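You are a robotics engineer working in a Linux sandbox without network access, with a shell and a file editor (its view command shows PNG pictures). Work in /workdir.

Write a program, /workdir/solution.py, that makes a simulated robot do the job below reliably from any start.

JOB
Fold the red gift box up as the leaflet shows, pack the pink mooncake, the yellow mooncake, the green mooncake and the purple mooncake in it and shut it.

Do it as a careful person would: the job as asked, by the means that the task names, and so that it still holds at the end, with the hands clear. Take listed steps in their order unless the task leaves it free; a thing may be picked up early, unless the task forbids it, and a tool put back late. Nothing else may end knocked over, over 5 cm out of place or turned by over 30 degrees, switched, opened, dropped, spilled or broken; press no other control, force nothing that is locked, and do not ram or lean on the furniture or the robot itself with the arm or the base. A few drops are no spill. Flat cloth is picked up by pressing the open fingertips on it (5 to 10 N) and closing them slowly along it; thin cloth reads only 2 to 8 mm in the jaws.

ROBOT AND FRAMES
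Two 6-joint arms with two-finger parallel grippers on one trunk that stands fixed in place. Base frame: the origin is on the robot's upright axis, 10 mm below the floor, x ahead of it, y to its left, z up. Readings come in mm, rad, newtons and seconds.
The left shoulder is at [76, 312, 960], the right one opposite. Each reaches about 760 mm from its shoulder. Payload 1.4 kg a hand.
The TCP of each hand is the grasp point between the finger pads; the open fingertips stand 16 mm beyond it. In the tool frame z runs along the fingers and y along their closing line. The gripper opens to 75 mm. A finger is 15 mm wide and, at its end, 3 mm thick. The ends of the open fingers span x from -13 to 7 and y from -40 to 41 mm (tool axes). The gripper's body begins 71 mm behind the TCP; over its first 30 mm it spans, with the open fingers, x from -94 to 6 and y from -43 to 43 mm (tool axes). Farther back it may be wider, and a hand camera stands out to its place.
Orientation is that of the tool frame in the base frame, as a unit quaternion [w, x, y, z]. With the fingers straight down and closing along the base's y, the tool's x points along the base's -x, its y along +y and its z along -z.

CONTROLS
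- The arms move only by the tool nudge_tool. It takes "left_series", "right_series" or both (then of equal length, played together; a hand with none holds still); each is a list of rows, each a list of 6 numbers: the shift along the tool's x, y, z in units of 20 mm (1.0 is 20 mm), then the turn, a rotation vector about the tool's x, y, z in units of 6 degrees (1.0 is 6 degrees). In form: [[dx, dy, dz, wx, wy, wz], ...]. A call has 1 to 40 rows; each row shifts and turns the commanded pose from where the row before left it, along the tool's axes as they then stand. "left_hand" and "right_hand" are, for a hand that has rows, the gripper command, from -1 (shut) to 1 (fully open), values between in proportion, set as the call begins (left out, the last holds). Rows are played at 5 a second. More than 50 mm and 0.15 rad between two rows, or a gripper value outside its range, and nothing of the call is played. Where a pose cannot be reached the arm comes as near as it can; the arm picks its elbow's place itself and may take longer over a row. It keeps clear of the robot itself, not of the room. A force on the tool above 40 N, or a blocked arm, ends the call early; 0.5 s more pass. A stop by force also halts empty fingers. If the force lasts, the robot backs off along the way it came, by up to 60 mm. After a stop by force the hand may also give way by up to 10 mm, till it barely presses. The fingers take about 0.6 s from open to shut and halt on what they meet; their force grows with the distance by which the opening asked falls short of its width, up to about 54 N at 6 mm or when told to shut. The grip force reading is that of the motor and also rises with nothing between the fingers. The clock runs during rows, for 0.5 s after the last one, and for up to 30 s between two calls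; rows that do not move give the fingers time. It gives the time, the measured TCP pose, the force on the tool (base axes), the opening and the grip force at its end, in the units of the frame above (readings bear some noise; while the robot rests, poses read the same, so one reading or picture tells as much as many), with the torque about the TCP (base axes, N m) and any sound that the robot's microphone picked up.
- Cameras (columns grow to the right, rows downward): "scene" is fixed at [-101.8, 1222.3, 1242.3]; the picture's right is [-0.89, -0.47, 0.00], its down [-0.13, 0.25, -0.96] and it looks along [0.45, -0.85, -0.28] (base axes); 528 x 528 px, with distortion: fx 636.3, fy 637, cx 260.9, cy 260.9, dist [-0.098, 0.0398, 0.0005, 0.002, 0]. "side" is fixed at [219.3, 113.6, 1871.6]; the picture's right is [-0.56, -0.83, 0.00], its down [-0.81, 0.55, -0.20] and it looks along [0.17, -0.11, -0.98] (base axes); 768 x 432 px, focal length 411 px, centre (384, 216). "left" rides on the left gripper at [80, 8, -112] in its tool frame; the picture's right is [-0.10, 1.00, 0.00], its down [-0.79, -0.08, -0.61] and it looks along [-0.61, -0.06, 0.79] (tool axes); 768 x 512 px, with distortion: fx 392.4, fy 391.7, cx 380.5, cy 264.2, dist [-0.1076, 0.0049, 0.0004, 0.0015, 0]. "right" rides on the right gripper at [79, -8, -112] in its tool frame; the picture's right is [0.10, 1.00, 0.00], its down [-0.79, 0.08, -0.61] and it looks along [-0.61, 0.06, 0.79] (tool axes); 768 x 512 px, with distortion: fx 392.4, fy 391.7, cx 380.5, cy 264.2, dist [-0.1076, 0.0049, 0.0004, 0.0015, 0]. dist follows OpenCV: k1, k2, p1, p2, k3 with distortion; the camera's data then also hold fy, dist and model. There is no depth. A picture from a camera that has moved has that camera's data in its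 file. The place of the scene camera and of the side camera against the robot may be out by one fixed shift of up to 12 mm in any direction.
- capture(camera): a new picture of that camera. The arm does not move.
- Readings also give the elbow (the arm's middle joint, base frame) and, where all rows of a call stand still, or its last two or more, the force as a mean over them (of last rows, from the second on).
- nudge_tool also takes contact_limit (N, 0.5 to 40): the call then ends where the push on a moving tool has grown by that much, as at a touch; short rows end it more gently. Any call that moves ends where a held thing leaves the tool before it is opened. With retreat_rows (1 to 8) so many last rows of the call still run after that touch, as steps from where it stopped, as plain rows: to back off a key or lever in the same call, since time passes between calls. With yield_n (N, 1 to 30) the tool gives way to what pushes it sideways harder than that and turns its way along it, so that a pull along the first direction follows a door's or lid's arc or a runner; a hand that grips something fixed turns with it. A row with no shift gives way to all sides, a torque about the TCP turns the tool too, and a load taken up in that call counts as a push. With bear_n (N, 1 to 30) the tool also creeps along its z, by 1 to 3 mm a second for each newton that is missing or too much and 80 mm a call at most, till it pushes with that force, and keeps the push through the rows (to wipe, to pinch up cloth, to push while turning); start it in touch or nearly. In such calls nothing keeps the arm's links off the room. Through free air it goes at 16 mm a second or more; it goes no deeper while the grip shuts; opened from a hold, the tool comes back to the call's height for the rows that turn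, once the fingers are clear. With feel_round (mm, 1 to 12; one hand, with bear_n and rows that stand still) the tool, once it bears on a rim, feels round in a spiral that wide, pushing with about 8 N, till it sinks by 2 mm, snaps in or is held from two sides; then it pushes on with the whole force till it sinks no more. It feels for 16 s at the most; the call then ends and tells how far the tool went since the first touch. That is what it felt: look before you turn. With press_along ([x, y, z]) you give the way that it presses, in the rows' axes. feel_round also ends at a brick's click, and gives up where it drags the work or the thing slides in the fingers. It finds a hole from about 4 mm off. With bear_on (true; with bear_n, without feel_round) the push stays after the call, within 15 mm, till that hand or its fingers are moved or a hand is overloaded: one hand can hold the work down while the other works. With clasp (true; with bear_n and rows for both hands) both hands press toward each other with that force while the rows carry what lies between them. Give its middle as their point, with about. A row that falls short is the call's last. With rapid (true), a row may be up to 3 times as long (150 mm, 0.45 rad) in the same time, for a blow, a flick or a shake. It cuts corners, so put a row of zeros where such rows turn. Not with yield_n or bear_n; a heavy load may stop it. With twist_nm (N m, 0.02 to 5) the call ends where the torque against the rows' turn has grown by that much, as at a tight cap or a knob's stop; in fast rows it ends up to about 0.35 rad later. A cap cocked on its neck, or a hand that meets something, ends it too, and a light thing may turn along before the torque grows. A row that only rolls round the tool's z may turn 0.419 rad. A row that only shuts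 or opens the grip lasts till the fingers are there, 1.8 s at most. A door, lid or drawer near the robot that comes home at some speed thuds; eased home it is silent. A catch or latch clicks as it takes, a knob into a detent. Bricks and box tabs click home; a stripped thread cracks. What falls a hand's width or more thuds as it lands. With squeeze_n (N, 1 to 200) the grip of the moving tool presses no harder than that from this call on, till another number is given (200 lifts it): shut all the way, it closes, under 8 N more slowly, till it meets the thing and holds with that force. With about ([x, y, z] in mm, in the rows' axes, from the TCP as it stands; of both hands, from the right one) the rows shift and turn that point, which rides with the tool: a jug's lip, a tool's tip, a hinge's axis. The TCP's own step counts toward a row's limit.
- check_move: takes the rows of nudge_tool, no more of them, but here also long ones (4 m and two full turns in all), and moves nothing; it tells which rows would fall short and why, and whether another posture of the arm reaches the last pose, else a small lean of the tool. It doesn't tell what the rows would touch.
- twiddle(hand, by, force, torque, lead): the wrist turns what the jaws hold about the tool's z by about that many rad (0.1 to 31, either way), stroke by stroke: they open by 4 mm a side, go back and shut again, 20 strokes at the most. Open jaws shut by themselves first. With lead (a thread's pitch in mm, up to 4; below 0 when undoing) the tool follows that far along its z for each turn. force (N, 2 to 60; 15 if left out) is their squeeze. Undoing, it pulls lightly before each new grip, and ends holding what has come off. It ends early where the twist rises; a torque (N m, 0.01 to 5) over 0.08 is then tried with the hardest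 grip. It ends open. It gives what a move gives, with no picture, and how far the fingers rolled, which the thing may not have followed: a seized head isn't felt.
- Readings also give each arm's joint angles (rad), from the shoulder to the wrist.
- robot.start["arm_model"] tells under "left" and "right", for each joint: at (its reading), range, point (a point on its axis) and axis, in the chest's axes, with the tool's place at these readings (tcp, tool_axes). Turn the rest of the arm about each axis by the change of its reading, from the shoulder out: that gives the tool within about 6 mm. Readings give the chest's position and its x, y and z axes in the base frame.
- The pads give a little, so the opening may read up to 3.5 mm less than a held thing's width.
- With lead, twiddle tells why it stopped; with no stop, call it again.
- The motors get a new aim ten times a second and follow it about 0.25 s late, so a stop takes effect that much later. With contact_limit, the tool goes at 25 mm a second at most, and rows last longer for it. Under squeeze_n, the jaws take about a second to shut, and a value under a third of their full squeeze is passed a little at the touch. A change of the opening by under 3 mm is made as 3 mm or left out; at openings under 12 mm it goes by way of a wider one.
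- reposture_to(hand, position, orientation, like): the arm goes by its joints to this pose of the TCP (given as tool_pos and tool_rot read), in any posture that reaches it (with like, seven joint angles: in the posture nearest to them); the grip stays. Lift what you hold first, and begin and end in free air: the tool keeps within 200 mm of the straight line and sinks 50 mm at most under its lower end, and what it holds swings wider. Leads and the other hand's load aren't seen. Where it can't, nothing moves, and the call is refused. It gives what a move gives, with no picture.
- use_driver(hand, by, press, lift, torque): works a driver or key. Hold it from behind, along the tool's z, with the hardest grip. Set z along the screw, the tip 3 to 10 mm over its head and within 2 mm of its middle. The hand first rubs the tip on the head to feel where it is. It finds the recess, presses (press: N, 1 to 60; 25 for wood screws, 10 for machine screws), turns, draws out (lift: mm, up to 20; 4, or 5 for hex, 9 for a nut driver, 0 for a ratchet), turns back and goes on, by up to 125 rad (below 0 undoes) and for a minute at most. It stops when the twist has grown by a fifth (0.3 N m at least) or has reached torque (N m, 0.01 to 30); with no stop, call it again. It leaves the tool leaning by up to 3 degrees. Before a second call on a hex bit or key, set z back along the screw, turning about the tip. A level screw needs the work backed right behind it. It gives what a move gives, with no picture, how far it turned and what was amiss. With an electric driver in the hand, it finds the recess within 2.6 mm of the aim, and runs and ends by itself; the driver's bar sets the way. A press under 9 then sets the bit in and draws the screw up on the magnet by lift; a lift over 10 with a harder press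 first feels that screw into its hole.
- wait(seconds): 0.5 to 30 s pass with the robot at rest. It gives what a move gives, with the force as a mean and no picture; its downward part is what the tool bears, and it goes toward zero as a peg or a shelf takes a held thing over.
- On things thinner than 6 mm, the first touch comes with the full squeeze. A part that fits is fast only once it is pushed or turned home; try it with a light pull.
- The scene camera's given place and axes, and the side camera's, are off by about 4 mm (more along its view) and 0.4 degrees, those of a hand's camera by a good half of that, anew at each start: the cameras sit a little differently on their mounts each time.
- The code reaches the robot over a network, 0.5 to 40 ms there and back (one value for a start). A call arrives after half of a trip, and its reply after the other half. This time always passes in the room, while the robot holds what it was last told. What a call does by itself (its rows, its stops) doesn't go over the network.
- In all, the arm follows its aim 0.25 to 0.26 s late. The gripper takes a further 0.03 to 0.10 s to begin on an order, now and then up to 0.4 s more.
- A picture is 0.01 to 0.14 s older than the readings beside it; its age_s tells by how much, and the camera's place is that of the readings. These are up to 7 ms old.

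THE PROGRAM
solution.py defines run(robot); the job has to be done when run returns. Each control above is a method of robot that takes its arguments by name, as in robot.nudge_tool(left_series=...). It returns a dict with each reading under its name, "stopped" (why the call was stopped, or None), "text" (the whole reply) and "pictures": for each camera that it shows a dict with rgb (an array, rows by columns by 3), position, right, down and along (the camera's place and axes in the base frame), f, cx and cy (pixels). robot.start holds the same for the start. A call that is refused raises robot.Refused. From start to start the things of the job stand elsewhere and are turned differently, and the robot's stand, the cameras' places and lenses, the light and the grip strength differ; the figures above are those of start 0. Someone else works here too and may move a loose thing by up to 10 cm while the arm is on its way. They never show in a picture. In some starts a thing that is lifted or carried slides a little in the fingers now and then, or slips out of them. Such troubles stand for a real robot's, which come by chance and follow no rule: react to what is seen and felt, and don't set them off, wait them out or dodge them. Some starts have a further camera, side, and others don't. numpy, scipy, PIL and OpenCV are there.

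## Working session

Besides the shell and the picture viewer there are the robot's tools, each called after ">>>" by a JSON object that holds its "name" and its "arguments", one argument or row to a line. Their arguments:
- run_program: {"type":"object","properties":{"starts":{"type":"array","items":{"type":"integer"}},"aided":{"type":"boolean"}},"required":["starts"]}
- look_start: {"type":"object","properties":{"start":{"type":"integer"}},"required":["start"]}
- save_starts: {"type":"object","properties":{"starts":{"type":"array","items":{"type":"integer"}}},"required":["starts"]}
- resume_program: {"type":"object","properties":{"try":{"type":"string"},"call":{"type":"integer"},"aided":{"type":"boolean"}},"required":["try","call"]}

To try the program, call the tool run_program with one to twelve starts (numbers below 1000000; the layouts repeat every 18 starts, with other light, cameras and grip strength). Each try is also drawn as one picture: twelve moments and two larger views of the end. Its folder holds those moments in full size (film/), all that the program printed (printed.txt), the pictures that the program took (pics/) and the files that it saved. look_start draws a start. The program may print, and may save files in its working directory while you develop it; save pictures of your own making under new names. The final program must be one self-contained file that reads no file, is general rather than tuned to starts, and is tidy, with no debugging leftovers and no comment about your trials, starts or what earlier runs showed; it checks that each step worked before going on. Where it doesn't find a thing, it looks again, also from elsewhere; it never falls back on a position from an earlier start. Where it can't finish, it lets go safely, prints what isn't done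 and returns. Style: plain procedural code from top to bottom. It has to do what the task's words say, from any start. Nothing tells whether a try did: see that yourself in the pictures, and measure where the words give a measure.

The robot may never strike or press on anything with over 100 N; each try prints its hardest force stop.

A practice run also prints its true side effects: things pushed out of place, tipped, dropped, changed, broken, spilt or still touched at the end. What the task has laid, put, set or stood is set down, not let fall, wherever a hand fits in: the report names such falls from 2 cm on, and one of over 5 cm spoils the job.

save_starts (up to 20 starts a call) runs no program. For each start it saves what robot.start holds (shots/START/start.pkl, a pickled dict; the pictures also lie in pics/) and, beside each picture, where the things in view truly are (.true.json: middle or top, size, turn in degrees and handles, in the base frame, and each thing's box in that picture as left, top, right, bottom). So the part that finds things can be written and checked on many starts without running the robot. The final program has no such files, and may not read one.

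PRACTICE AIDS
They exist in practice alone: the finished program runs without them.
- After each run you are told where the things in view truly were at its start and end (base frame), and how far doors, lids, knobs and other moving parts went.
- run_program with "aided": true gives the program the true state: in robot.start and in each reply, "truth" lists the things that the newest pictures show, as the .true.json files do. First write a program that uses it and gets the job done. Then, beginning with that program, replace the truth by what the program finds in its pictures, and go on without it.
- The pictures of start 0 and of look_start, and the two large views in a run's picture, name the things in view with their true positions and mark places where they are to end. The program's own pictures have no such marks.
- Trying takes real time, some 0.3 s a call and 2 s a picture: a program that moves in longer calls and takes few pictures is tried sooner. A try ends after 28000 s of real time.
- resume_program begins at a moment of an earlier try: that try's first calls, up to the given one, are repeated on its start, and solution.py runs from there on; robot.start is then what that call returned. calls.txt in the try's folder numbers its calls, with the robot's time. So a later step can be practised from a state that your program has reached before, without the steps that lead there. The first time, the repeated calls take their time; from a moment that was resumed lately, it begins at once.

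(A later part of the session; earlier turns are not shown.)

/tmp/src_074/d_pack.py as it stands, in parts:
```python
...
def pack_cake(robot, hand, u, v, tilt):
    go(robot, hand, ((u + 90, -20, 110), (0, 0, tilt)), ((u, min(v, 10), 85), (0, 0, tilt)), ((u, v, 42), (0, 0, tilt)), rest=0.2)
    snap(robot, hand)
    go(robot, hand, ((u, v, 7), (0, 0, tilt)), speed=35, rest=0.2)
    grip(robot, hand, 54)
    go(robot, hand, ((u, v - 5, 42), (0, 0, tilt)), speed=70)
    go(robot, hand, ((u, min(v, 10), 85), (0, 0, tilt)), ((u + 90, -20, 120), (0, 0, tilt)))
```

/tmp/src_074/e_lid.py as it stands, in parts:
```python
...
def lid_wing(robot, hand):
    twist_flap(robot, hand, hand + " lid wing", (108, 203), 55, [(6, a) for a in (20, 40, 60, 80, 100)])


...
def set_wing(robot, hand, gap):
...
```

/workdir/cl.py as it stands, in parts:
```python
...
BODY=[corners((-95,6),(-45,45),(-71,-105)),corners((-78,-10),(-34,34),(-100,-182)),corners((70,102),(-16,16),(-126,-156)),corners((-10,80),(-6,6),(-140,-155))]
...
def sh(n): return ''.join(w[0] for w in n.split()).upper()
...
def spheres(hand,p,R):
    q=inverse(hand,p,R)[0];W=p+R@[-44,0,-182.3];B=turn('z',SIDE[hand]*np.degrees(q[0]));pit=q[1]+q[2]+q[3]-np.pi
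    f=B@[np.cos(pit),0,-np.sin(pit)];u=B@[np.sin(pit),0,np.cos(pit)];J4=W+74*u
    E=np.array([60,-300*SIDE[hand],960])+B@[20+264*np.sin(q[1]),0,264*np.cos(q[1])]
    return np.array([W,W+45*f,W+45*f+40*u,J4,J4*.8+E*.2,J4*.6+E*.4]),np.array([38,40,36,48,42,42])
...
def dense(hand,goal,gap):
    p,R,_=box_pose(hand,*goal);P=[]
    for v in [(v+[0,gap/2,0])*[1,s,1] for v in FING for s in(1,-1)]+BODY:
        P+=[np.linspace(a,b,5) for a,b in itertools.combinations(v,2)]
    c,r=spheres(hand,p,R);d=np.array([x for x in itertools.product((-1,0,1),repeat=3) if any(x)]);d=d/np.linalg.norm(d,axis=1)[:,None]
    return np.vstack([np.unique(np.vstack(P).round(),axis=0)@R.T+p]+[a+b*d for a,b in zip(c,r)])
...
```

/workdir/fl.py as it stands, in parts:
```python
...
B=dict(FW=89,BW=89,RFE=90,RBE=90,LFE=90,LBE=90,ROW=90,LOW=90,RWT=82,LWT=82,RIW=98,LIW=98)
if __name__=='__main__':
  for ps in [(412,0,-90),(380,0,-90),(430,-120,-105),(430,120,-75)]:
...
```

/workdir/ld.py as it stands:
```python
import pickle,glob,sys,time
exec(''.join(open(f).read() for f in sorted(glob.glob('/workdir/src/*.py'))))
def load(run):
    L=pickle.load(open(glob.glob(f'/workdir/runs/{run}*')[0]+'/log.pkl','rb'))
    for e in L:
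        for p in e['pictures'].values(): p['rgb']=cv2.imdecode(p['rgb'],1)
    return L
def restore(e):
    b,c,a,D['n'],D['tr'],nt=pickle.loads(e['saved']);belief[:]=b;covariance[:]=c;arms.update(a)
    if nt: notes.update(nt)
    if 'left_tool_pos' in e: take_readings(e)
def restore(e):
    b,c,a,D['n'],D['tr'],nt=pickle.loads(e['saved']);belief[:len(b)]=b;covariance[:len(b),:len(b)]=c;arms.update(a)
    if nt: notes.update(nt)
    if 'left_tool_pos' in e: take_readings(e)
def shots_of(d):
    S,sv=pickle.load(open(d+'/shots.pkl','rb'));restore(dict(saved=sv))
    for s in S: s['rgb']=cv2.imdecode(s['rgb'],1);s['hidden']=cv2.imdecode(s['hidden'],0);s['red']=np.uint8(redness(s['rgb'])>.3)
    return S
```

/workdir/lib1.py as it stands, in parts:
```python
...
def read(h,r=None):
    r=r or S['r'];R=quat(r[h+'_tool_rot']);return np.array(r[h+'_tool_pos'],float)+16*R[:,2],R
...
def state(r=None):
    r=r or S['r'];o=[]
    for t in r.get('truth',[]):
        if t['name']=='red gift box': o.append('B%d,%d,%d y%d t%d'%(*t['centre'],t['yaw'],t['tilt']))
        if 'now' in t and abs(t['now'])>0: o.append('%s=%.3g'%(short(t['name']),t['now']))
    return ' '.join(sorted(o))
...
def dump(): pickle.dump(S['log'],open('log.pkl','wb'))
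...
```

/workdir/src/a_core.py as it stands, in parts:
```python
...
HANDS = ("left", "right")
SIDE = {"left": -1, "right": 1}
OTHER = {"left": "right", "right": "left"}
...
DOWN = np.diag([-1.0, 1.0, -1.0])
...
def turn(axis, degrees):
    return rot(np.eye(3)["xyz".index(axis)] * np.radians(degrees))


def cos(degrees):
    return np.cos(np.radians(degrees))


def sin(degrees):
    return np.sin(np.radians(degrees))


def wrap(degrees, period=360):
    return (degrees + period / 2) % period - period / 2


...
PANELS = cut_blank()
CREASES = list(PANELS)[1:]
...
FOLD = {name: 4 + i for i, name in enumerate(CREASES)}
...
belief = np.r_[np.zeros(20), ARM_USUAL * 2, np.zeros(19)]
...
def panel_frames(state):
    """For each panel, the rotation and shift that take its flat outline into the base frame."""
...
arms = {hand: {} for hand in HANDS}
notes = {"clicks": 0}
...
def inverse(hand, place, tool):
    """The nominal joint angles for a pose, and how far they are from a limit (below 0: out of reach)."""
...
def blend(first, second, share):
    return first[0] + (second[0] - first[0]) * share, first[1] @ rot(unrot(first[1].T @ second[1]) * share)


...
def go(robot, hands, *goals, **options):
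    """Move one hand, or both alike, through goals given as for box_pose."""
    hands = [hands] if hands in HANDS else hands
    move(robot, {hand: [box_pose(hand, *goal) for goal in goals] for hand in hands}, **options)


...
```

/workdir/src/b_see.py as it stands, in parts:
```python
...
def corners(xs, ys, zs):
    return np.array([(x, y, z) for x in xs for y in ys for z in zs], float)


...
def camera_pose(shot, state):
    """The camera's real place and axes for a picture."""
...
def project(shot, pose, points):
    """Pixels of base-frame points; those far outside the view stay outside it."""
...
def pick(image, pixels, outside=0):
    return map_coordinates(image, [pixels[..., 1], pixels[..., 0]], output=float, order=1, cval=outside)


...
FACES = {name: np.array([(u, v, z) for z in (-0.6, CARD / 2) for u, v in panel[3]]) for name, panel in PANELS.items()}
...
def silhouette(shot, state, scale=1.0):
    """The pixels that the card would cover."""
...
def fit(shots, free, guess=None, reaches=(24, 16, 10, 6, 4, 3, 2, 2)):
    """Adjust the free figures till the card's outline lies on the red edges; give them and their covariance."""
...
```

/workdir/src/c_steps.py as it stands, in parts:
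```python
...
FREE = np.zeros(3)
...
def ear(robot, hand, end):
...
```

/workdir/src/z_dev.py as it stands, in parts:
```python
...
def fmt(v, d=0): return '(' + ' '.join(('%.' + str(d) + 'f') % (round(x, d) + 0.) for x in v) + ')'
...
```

View /workdir/v/a.png

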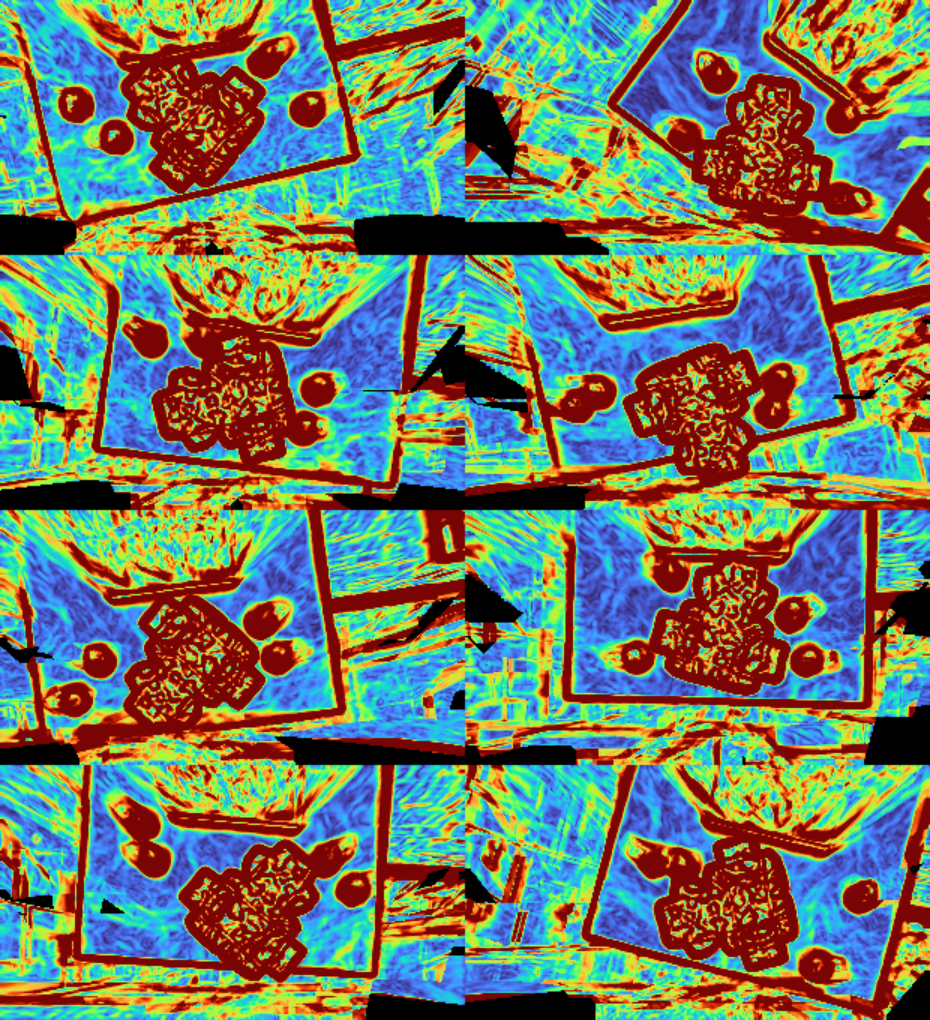

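```bash
cd /workdir && cat > dry.py <<'E'
"""dry run: record the goals of every step in the box frame"""
from fl import *
import cl,sys
REC={};cur=[None]
class R:
    def wait(o,**k): pass
def mv(robot,ways,gap=None,**k):
    for h,w in ways.items():
        a=arms[h]
        if gap is not None: a['gap']=gap
        for g in w:
            old=a.get('pose',g)
            for t in (.5,1):
                p,Rr=blend(old,g,t);H=turn('z',-belief[3])
                if t==1 or a.get('step')==cur[0]: REC.setdefault(cur[0],[]).append((h,H@(p-belief[:3]),H@Rr,a['gap']))
            a['pose']=g[:2];a['step']=cur[0]
def gr(robot,h,gap,*a,**k): arms[h]['gap']=gap
for h in HANDS: arms[h].update(gap=0,force=np.zeros(3),torque=np.zeros(3),pose=(np.array([230,-430*SIDE[h],960.]),DOWN))
cl.move=mv;cl.grip=gr;cl.where=cl.aim_of=lambda h:arms[h]['pose'];cl.snap=cl.say=cl.refresh=lambda *a:None;cl.box_pose=bp
def step(name,f,*a,**ang):
    cur[0]=name
    for n in CREASES: belief[FOLD[n]]=ang.get(sh(n),0)
    f(R(),*a)
def margins(name,ps):
    H=turn('z',ps[2]);o=np.array([ps[0],ps[1],740]);m=[];c=[]
    for h,p,Rr,gap in REC[name]:
        p=o+H@p;Rr=H@Rr;m.append(inverse(h,p,Rr)[1]);V=np.vstack(BODY)@Rr.T+p;cs,r=spheres(h,p,Rr)
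        c.append(min(np.maximum(V[:,0]-165,V[:,2]-888).min(),(np.maximum(cs[:,0]-165,cs[:,2]-888)-r).min(),(np.hypot(V[:,0]-70,abs(V[:,1])-300)-70).min()))
    return min(m),min(c),int(np.argmin(m))
def record():
    belief[:4]=345,0,740,-90
    for h in HANDS:
        s=h[0].upper()
        belief[:4]=345,0,740,-90
        step('curl'+s,lambda r:(cl.go(r,h,((98,195,70),(0,0,35)),((98,195,0),(0,0,35)),((88,195,22),(0,-33,35)),gap=68)))
        c=cl.curl;cl.curl=lambda *a:None;step('fork'+s,cl.back_wall,h,RLW=20,LLW=20);cl.curl=c
        step('front'+s,cl.front_wall,h,BW=48)
        belief[:4]=412,0,740,-90
        step('setb'+s,cl.set_back,h,BW=45,FW=70)
        step('clasp'+s,cl.clasp,h,BW=85,FW=75)
        step('ear'+s,lambda r:(cl.ear(r,h,'front'),cl.ear(r,h,'back')),BW=85,FW=90,RBE=-20,LBE=-20)
        step('x',cl.clasp,OTHER[h],BW=85,FW=75)
        step('outer'+s,cl.outer_wall,h,BW=80,FW=90)
        step('nudge'+s,cl.right_back_wall,h,BW=80,FW=90)
        step('inner'+s,cl.inner_wall,h,BW=88,FW=90)
        step('pack'+s,lambda r:(cl.pack_cake(r,h,30,31,35),cl.pack_cake(r,h,30,-24,20)),**B)
        step('wing'+s,lambda r:(cl.lid_wing(r,h),cl.set_wing(r,h,0)),**B)
        step('tuck'+s,cl.tuck_flap,h,**B)
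        step('shut'+s,cl.shut_lid,h,**B,TF=49)
    del REC['x']
record()
if __name__=='__main__':
    P=eval(sys.argv[1])
    print(' '*8,*['%14s'%str(p).replace(' ','') for p in P])
    for n in REC: print('%-8s'%n,*['%5.2f[%2d]%5s'%(m,i,'%d'%c if c<15 else '') for m,c,i in [margins(n,p) for p in P]])
E
python3 dry.py "[(345,0,-90),(412,0,-90),(345,-100,-95),(412,-100,-90),(412,-100,-105),(340,-220,-105),(390,-150,-100),(390,-150,-115),(360,-200,-120)]"
```

```text
            (345,0,-90)    (412,0,-90) (345,-100,-95) (412,-100,-90) (412,-100,-105) (340,-220,-105) (390,-150,-100) (390,-150,-115) (360,-200,-120)
curlL     0.38[ 4]      -0.12[ 4]      -0.39[ 4]      -0.81[ 4]      -0.84[ 4]      -1.40[ 4]      -1.08[ 4]      -1.10[ 4]      -1.35[ 4]     
forkL     0.37[35]       0.04[ 0]       0.35[ 4]       0.06[17]      -0.88[ 0]      -0.52[17]      -0.42[17]      -1.41[ 0]      -1.57[ 0]  -14
frontL    0.32[18]       0.28[39]       0.43[25]       0.08[39]      -0.45[39]      -0.53[39]      -0.34[39]      -0.84[39]      -1.07[39]     
setbL     0.29[ 2]      -0.36[ 2]       0.20[ 2]      -0.10[13]      -1.28[ 2]      -0.68[13]  -18 -0.63[ 2]      -1.81[ 2]   -7 -1.97[ 2]  -47
claspL    0.67[ 4]       0.92[ 3]       0.99[ 1]       1.07[ 0]       0.82[ 0]       0.92[ 6]       0.97[ 0]       0.68[ 0]       0.63[ 0]     
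earL      0.11[50]  -11  0.01[30]       0.34[50]    6  0.30[30]      -0.89[30]      -0.20[30]      -0.25[30]      -1.42[30]      -1.57[30]     
outerL    0.37[ 7]    8  0.37[ 7]       0.37[ 4]       0.37[ 0]       0.09[ 0]       0.34[ 9]       0.37[ 2]      -0.31[ 0]      -0.41[ 0]     
nudgeL    0.39[ 2]       0.14[ 2]       0.39[ 2]       0.35[ 4]      -0.78[ 2]      -0.24[ 4]      -0.14[ 2]      -1.31[ 2]      -1.47[ 2]     
innerL    0.30[ 6]    6  0.58[ 6]       0.42[ 0]   13  0.56[ 2]       0.61[ 0]       0.30[ 0]       0.52[ 0]       0.41[ 0]       0.24[ 0]     
packL     0.69[ 0]    4  0.88[ 0]       0.76[16]    6  0.51[16]       0.57[16]      -0.04[16]    7  0.29[16]       0.34[16]       0.10[16]     
wingL     0.19[38]       0.19[38]       0.28[28]       0.31[28]      -0.11[ 2]       0.34[28]       0.27[38]      -0.56[ 2]      -0.73[ 2]     
tuckL     0.17[16]       0.34[16]       0.30[16]       0.40[16]      -0.05[ 2]       0.36[ 6]       0.43[ 2]      -0.56[ 2]      -0.72[ 2]     
shutL     0.48[ 0]       0.19[ 0]       0.11[61]      -0.28[ 0]      -0.32[ 5]      -0.61[ 5]      -0.37[ 5]      -0.63[ 5]      -0.85[ 5]    3
curlR     0.38[ 4]      -0.12[ 4]       0.79[ 4]       0.44[ 4]       0.46[ 4]       0.85[ 4]       0.82[ 4]       0.75[ 4]       0.76[ 4]     
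forkR     0.37[35]       0.04[ 0]       0.13[35]      -0.43[35]       0.37[34]      -0.19[35]      -0.06[35]       0.37[34]       0.30[35]     
frontR    0.32[18]       0.28[39]       0.09[19]  -11 -0.13[14]      -0.39[14]      -0.73[14]  -43 -0.46[14]   12 -0.71[14]  -24 -0.95[14]  -66
setbR     0.29[ 2]      -0.36[ 2]       0.01[ 2]      -0.77[ 2]       0.20[ 2]      -0.47[ 2]      -0.29[ 2]      -0.07[55]      -0.19[55]   10
claspR    0.67[ 4]       0.92[ 3]       0.45[ 4]       0.78[ 0]       0.64[ 4]       0.34[ 4]       0.56[ 4]       0.44[ 4]       0.27[ 4]    6
earR      0.11[50]  -11  0.01[30]      -0.00[50]  -38 -0.41[30]       0.10[50]  -25 -0.19[30]  -71 -0.14[30]  -22 -0.18[50]  -64 -0.42[50]  -73
outerR    0.37[ 7]    8  0.37[ 7]       0.15[ 0]    1 -0.09[ 0]       0.37[ 7]      -0.08[ 0]  -38  0.03[ 0]       0.20[25]  -40  0.10[27]  -70
nudgeR    0.39[ 2]       0.14[ 2]       0.08[ 0]      -0.42[ 0]       0.31[ 0]      -0.18[ 0]      -0.07[ 0]       0.35[ 0]       0.21[12]     
innerR    0.30[ 6]    6  0.58[ 6]       0.27[37]  -10  0.49[ 1]       0.32[ 6]    9  0.05[37]  -59  0.33[37]   10  0.12[ 7]  -47  0.07[ 8]  -74
packR     0.69[ 0]    4  0.88[ 0]       0.46[ 0]    0  0.68[ 0]       0.65[ 0]       0.32[ 0]  -21  0.51[ 0]       0.51[ 0]    9  0.37[ 0]    9
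wingR     0.19[38]       0.19[38]      -0.30[38]   13 -0.32[38]       0.19[28]      -0.66[38]   -6 -0.37[38]       0.12[39]   -6 -0.30[38]  -25
tuckR     0.17[16]       0.34[16]       0.17[16]      -0.07[ 2]       0.17[16]      -0.72[22]       0.06[ 2]       0.03[16]   13 -0.03[16]     
shutR     0.48[ 0]       0.19[ 0]       0.11[61]       0.08[61]      -0.71[ 0]      -0.31[15]      -0.18[ 0]      -1.22[ 0]      -1.39[ 0]    8
```

```bash
cd /workdir && cat > t.py <<'E'
from dry import *
def low(names):
    Z=np.full((140,200),255.)
    for n in names:
        for h,p,Rr,gap in REC[n]:
            belief[:4]=400,0,740,-90;H=turn('z',-90);d=(dense(h,(belief[:3]+H@p,H@Rr,FREE),gap)-belief[:3])@H
            i=np.clip(np.int32((450-d[:,1])/5),0,139);j=np.clip(np.int32((d[:,0]+500)/5),0,199);np.minimum.at(Z,(i,j),d[:,2])
    Z=cv2.erode(Z,np.ones((3,3)));im=np.full((140,200,3),255,np.uint8)
    for t,c in((130,(230,230,230)),(70,(180,255,180)),(45,(0,220,255)),(30,(0,0,255))): im[Z<t]=c
    for n,pn in PANELS.items(): cv2.polylines(im,[np.int32([((u+500)/5,(450-v)/5) for u,v in pn[3]])],True,(0,0,0))
    im[10::20,::20]=(255,0,0);cv2.putText(im,' '.join(names),(2,10),0,.3,0);return im
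cl.box_pose=lambda hand,*g:g
L=[['curlR','forkR'],['frontL'],['setbR'],['earR','nudgeR'],['outerR','innerR'],['wingR','tuckR','shutR']]
o=[low(l) for l in L]
cv2.imwrite('v/a.png',cv2.resize(np.vstack([np.hstack(o[:3]),np.hstack(o[3:])]),None,fx=2,fy=2,interpolation=0))
E
python3 t.py
```

```text
(no output)
```

View /workdir/v/a.png

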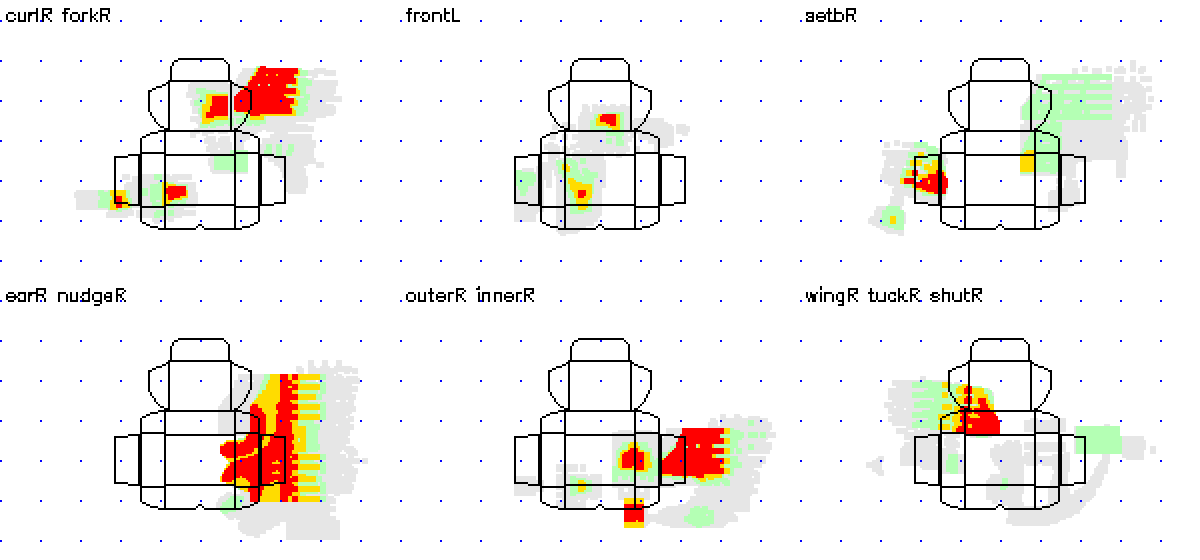

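```bash
cd /workdir && cat > src/b_table.py <<'E'


# ---------------------------------------------------------------- the table and what stands on it

CELL = 5
GRID = np.stack(np.meshgrid(np.arange(0, 1000, CELL), np.arange(-900, 900, CELL), indexing="ij"), -1).astype(float)
LEAFLET_WIDTH = 420
CAKE = corners((-24, 24), (-24, 24), (0, 24))
CAKE_HUES = {"pink": (340, 14, 0.13), "yellow": (50, 12, 0.4), "green": (120, 35, 0.25), "purple": (275, 25, 0.25)}
cakes = {}


def cells(points):
    """Places on the table as pixels of a map of it."""
    return (points[..., 1::-1] - GRID[0, 0, ::-1]) / CELL


def lifted(points, height=0.0):
    return np.concatenate([points, np.full(points.shape[:-1] + (1,), belief[2] + height)], -1)


def footprint(state):
    """A map of how high the card stands over each place."""
    heights = np.zeros(GRID.shape[:2], np.float32)
    faces = [FACES[name] @ rotation.T + shift for name, (rotation, shift) in panel_frames(state).items()]
    for face in sorted(faces, key=lambda face: face[:, 2].max()):
        cv2.fillConvexPoly(heights, cv2.convexHull(np.int32(cells(face).round())), face[:, 2].max() - state[2])
    return heights


def colour_steps(shots):
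    """A map of the changes of colour along x and y on which the pictures agree at the table's height."""
    total, views = 0, 0
    for shot in shots:
        pixels = project(shot, camera_pose(shot, belief), lifted(GRID))
        seen = cv2.erode(np.float32(pick(shot["hidden"], pixels, 1) == 0), np.ones((7, 7)))[..., None]
        plan = np.log(cv2.remap(cv2.GaussianBlur(np.float32(shot["rgb"]), (0, 0), 1), np.float32(pixels), None, 1) + 10)
        steps = np.dstack(np.gradient(cv2.GaussianBlur(plan - 0.7 * plan.mean(-1)[..., None], (0, 0), 1), axis=(0, 1)))
        total, views = total + seen * steps / np.maximum(np.linalg.norm(steps, axis=-1)[..., None], 0.02), views + seen
    return total / (views + 1) * (cv2.dilate(footprint(belief), np.ones((9, 9))) == 0)[..., None]


def find_table(shots):
    """Note the table's near and side edges, and the foot of the leaflet."""
    steps, middle = colour_steps(shots), (belief[:3] + turn("z", belief[3]) @ [0, 60, 0])[:2]
    local = GRID - [500, 0]
    depth, across = local[:, 0, 0], local[0, :, 1]

    def turned(yaw):
        points = middle + local @ turn("z", -yaw)[:2, :2]
        x, y = (cv2.remap(part, np.float32(cells(points)), None, 1) for part in np.split(steps, 2, -1))
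        return points, cos(yaw) * x + sin(yaw) * y, cos(yaw) * y - sin(yaw) * x

    tables, leaflets = [], []
    for yaw in range(-55, 56):
        _, ahead, aside = turned(yaw)
        front = np.linalg.norm(ahead[:, abs(across) < 550].sum(1), axis=-1) * (depth < -40) * (depth > -400)
        sides = np.linalg.norm(aside[abs(depth - 100) < 300].sum(0), axis=-1)
        lines = front, sides * (across < -250), sides * (across > 250)
        tables.append((sum(map(max, lines)), yaw, [depth[front.argmax()], across[lines[1].argmax()], -across[lines[2].argmax()]]))
    _, table_yaw, offsets = max(tables)
    inward = np.array([[1, 0], [0, 1], [0, -1]]) @ turn("z", -table_yaw)[:2, :2]
    notes["edges"] = inward, inward @ middle + offsets
    for yaw in range(table_yaw - 24, table_yaw + 25, 2):
        points, ahead, _ = turned(yaw)
        line = np.linalg.norm(cv2.blur(ahead, (LEAFLET_WIDTH // CELL, 1)), axis=-1) * (on_table(points) > 200) * (depth > 120)[:, None]
        leaflets.append((line.max(), yaw, points.reshape(-1, 2)[line.argmax()]))
    _, yaw, foot = max(leaflets)
    behind, along = np.moveaxis((GRID - foot) @ turn("z", yaw)[:2, :2], -1, 0)
    notes["leaflet"] = np.float32((behind > -15) * (abs(along) < LEAFLET_WIDTH / 2 + 10) * np.clip(2 * behind + 30, 20, 320))


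def on_table(points):
    """How far places lie inside the table's edges."""
    inward, offsets = notes["edges"]
    return (points[..., :2] @ inward.T - offsets).min(-1)


def cake_corners(cake, height=0.0):
    return CAKE @ turn("z", -cake[2]) + [cake[0], cake[1], belief[2] + height]


def colour_patches(shot, colour):
    """The outlines of a picture's patches of a mooncake's colour, with the table taken as grey."""
    pixels = project(shot, camera_pose(shot, belief), lifted(GRID[(on_table(GRID) > 0) & (notes["leaflet"] == 0)][::7]))
    pixels = np.int32(pixels[pick(shot["hidden"] | shot["red"], pixels, 1) == 0])
    grey = np.median(shot["rgb"][pixels[:, 1], pixels[:, 0]], axis=0) if len(pixels) > 20 else np.array([160, 155, 140])
    hue, strength, value = cv2.split(cv2.cvtColor(cv2.GaussianBlur(np.float32(shot["rgb"] / grey), (0, 0), 0.8), cv2.COLOR_RGB2HSV))
    wanted, spread, least = CAKE_HUES[colour]
    mask = np.uint8((abs(wrap(hue - wanted)) < spread) & (strength * value > least * (value + 0.15)))
    outlines = cv2.findContours(cv2.morphologyEx(mask, cv2.MORPH_OPEN, np.ones((3, 3))), cv2.RETR_EXTERNAL, cv2.CHAIN_APPROX_SIMPLE)[0]
    return [cv2.convexHull(outline)[:, 0] for outline in outlines if cv2.contourArea(outline) > 60]


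def sightings(shot, colour):
    """Each place and turn at which a mooncake on the table would look like a patch in the picture, and its blur in mm."""
    pose, found = camera_pose(shot, belief), []
    places = GRID[(on_table(GRID) > 0) & (notes["leaflet"] < 40) & (np.hypot(*GRID.T).T < 900)]
    pixels = project(shot, pose, lifted(places, 12))
    ways = np.array([cos(np.arange(0, 360, 15)), sin(np.arange(0, 360, 15))])
    for outline in colour_patches(shot, colour):
        extent = (outline @ ways).max(0)
        place = places[np.linalg.norm(pixels - (outline.min(0) + outline.max(0)) / 2, axis=1).argmin()]

        def misses(cake):
            apart = (project(shot, pose, cake_corners(cake)) @ ways).max(0) - extent
            return apart - np.clip(apart.mean(), -1.5, 1.5)

        size = extent.mean()
        if np.abs(misses([*place, 0])).max() < 0.6 * size:
            best = min((least_squares(misses, [*place, yaw], max_nfev=15) for yaw in (10, 40, 70)), key=lambda fit: fit.cost)
            if best.fun.std() < 0.4 + 0.035 * size and abs(best.fun.mean()) < 0.05 * size:
                found.append((best.x, 28 / size * (1 + best.fun.std())))
    return found


def spot_cake(shots, colour):
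    """The place and turn of a mooncake on which most pictures agree, from the sharpest of them."""
    seen = [sighting for shot in shots for sighting in sightings(shot, colour)]
    groups = [[other for other in seen if np.linalg.norm((other[0] - cake)[:2]) < 35] for cake, _ in seen]
    return min(max(groups, key=lambda group: sum(1 / blur for _, blur in group)), key=lambda s: s[1])[0] if seen else None
E
cat > t.py <<'E'
from ld import *
out=[];T=pickle.load(open('truth18.pkl','rb'))
for d in sorted(glob.glob('runs/077*')):
    S=shots_of(d);t0=time.time();find_table(S);t1=time.time();k=int(d.split('start')[1])%18;t=T[k];t={x['name']:x for x in t} if isinstance(t,list) else t
    im=cv2.cvtColor(np.uint8(np.clip(np.linalg.norm(colour_steps(S),axis=-1)*300,0,255)),cv2.COLOR_GRAY2BGR)
    im[...,0]|=np.uint8(on_table(GRID)>0)*128;im[...,2]|=np.uint8(notes['leaflet']>0)*128
    off=belief[:2]-t['red gift box']['centre'][:2];o=[]
    for c in CAKE_HUES:
        tc=t[c+' mooncake'];L=[x for s in S for x in sightings(s,c)];good=sum(np.linalg.norm(x[0][:2]-off-tc['centre'][:2])<25 for x in L)
        x=spot_cake(S,c);o.append('%d/%d %s'%(good,len(L),x is not None and fmt([*(x[:2]-off-tc['centre'][:2]),wrap(x[2]-tc['yaw'],90)])))
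    print(d[-2:],'%.1f %.1f'%(t1-t0,(time.time()-t1)/2),*o)
    out.append(im[::-1,::-1])
cv2.imwrite('v/a.png',np.vstack([np.hstack(out[i:i+4]) for i in range(0,8,4)]))
E
python3 t.py
```

```text
18 0.9 2.5 9/9 (2 -3 2) 5/5 (-3 2 -1) 4/4 (-1 1 -1) 7/7 (-2 0 -1)
19 0.9 2.1 1/1 (3 -2 -1) 4/4 (10 -5 -1) 2/2 (2 5 0) 2/2 (-2 4 4)
23 0.9 2.5 5/5 (3 -3 -3) 1/1 (-2 -1 -1) 5/5 (0 0 0) 15/15 (3 0 -1)
25 0.9 2.4 0/0 False 4/4 (-1 0 -1) 6/6 (-1 0 2) 1/1 (0 2 -1)
29 0.9 2.5 9/9 (4 -1 0) 12/12 (0 -1 1) 3/3 (1 0 0) 3/3 (2 2 -3)
31 0.8 2.2 1/1 (1 -3 -1) 0/0 False 3/3 (-2 1 -2) 2/2 (0 2 1)
32 0.8 2.6 5/5 (3 -2 -3) 8/8 (-3 0 1) 8/8 (1 -2 0) 13/13 (4 1 -2)
35 0.8 2.2 3/3 (2 1 -1) 3/3 (-2 -2 0) 16/16 (-1 3 -1) 9/9 (4 2 0)
```

View /workdir/v/a.png

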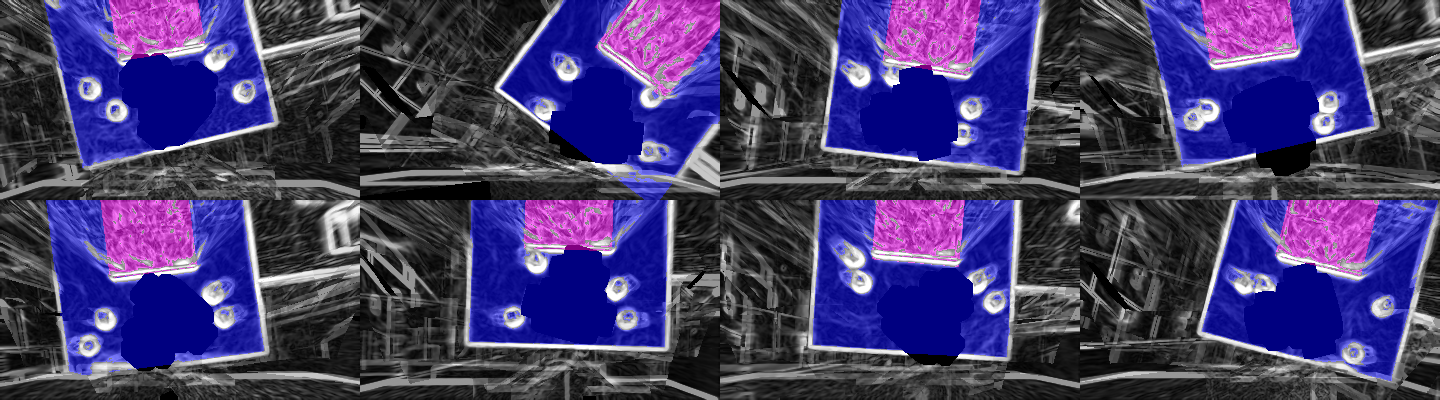

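```bash
cd /workdir && cat > t.py <<'E'
from ld import *
T=pickle.load(open('truth18.pkl','rb'));A={c:[] for c in list(CAKE_HUES)+['red','ring']}
for d in sorted(glob.glob('runs/077*')):
    S=shots_of(d);find_table(S);k=int(d.split('start')[1])%18;t=T[k];t={x['name']:x for x in t} if isinstance(t,list) else t
    off=belief[:2]-t['red gift box']['centre'][:2]
    for shot in S:
        pose=camera_pose(shot, belief)
        pixels = project(shot, pose, lifted(GRID[(on_table(GRID) > 0) & (notes["leaflet"] == 0)][::7]))
        pixels = np.int32(pixels[pick(shot["hidden"] | shot["red"], pixels, 1) == 0])
        grey = np.median(shot["rgb"][pixels[:, 1], pixels[:, 0]], axis=0)
        hsv=cv2.cvtColor(cv2.GaussianBlur(np.float32(shot["rgb"] / grey), (0, 0), 0.8), cv2.COLOR_RGB2HSV);hsv[...,1]*=hsv[...,2]/(hsv[...,2]+.15)
        m=cv2.erode(silhouette(shot,belief)&(1-shot['hidden']),np.ones((7,7)));A['red'].append(hsv[m>0][::300])
        for c in CAKE_HUES:
            tc=t[c+' mooncake'];m=np.zeros_like(shot['red']);cv2.fillConvexPoly(m,cv2.convexHull(np.int32(project(shot,pose,cake_corners([*(tc['centre'][:2]+off),tc['yaw']])))),1)
            if m.sum()<300 or (m&shot['hidden']).any(): continue
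            A[c].append(hsv[cv2.erode(m,np.ones((5,5)))>0][::5]);A['ring'].append(hsv[(cv2.dilate(m,np.ones((21,21)))-cv2.dilate(m,np.ones((11,11)))>0)&(shot['red']==0)][::9])
im=np.full((400,1440,3),255,np.uint8)
for c,col in zip(A,[(200,100,255),(0,200,220),(0,160,0),(200,0,130),(0,0,220),(90,90,90)]):
    v=np.vstack(A[c]);im[np.int32(399-v[:,1]*399),np.int32((v[:,0]+120)%360*4)]=col
for h in range(0,360,20): cv2.putText(im,str(h),((h+120)%360*4,12),0,.4,0);im[::4,(h+120)%360*4]=0
im[::40,::4]=0
cv2.imwrite('v/a.png',im[:,:1120])
E
python3 t.py
```

```text
(no output)
```

View /workdir/v/a.png

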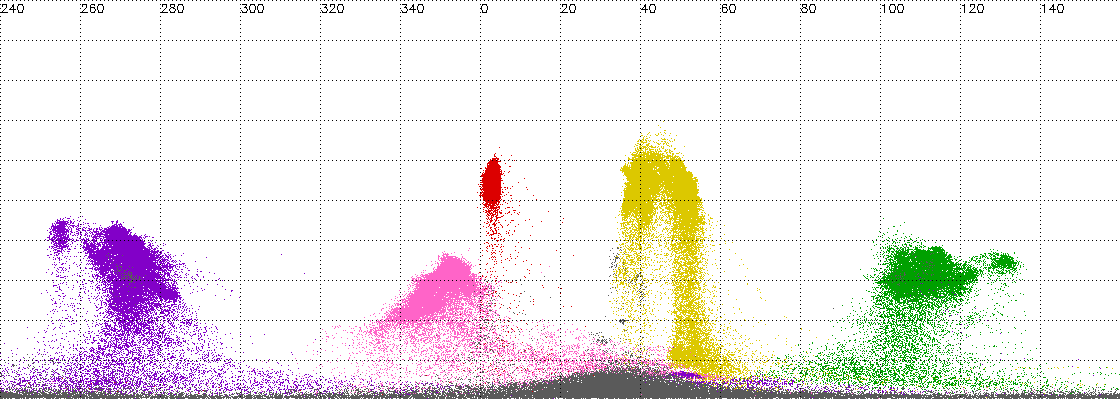

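```bash
cd /workdir && python3 - <<'E'
s=open('src/b_table.py').read()
s=s.replace('{"pink": (340, 14, 0.13), "yellow": (50, 12, 0.4), "green": (120, 35, 0.25), "purple": (275, 25, 0.25)}','{"pink": (346, 22, 0.15), "yellow": (47, 18, 0.3), "green": (115, 35, 0.16), "purple": (272, 32, 0.17)}')
s=s.replace('''    mask = np.uint8((abs(wrap(hue - wanted)) < spread) & (strength * value > least * (value + 0.15)))
''','''    strength *= value / (value + 0.15)
    card = cv2.dilate(np.uint8((abs(wrap(hue - 3)) < 10) & (strength > 0.42)), np.ones((5, 5)))
    mask = np.uint8((abs(wrap(hue - wanted)) < spread) & (strength > least) & (card == 0))
''')
open('src/b_table.py','w').write(s)
E
cat > t.py <<'E'
from ld import *
T=pickle.load(open('truth18.pkl','rb'));W={}
for d in sorted(glob.glob('runs/077*')):
    S=shots_of(d);t0=time.time();find_table(S);t1=time.time();k=int(d.split('start')[1])%18;t=T[k];t={x['name']:x for x in t} if isinstance(t,list) else t
    off=belief[:2]-t['red gift box']['centre'][:2];o=[]
    for c in CAKE_HUES:
        tc=t[c+' mooncake'];L=[x for s in S for x in sightings(s,c)];good=sum(np.linalg.norm(x[0][:2]-off-tc['centre'][:2])<25 for x in L)
        vis=sum((pick(s['hidden'],project(s,camera_pose(s,belief),cake_corners([*(tc['centre'][:2]+off),tc['yaw']])),1)==0).all() for s in S)
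        cakes[c]=x=spot_cake(S,c);o.append('%d/%d/%d %s'%(good,len(L),vis,x is not None and fmt([*(x[:2]-off-tc['centre'][:2]),wrap(x[2]-tc['yaw'],90)])))
    print(d[-2:],'%.1f %.1f'%(t1-t0,(time.time()-t1)/2),*o);W[k]=pickle.dumps((belief,notes,cakes))
pickle.dump(W,open('worlds.pkl','wb'))
E
python3 t.py
```

```text
18 0.9 2.8 9/9/5 (-3 2 -1) 15/15/11 (-3 2 0) 6/6/3 (-1 1 -2) 9/9/7 (-2 0 0)
19 0.9 2.2 4/4/4 (1 1 0) 8/8/7 (10 -5 -1) 13/13/10 (0 1 -3) 13/13/12 (1 0 1)
23 0.9 2.7 11/11/7 (-3 1 -1) 3/3/5 (-2 -2 1) 16/16/9 (-1 0 0) 16/16/12 (3 0 0)
25 0.9 2.6 12/12/9 (-3 1 0) 8/8/6 (-1 0 0) 10/10/6 (-1 -1 0) 4/4/2 (1 2 2)
29 0.9 2.7 11/11/7 (-1 0 -1) 13/13/11 (0 -1 1) 6/6/6 (0 0 0) 8/8/5 (-3 -1 1)
31 0.9 2.4 3/3/3 (3 0 1) 12/12/9 (-1 -1 0) 16/16/12 (-3 1 -1) 7/7/6 (0 1 1)
32 0.9 2.7 10/10/6 (-5 1 -1) 15/15/11 (-3 0 1) 13/13/7 (1 -2 0) 17/17/11 (4 1 0)
35 0.8 2.4 5/5/4 (1 1 0) 4/4/2 (-2 -2 0) 17/17/12 (-1 4 0) 11/11/11 (-1 2 -1)
```

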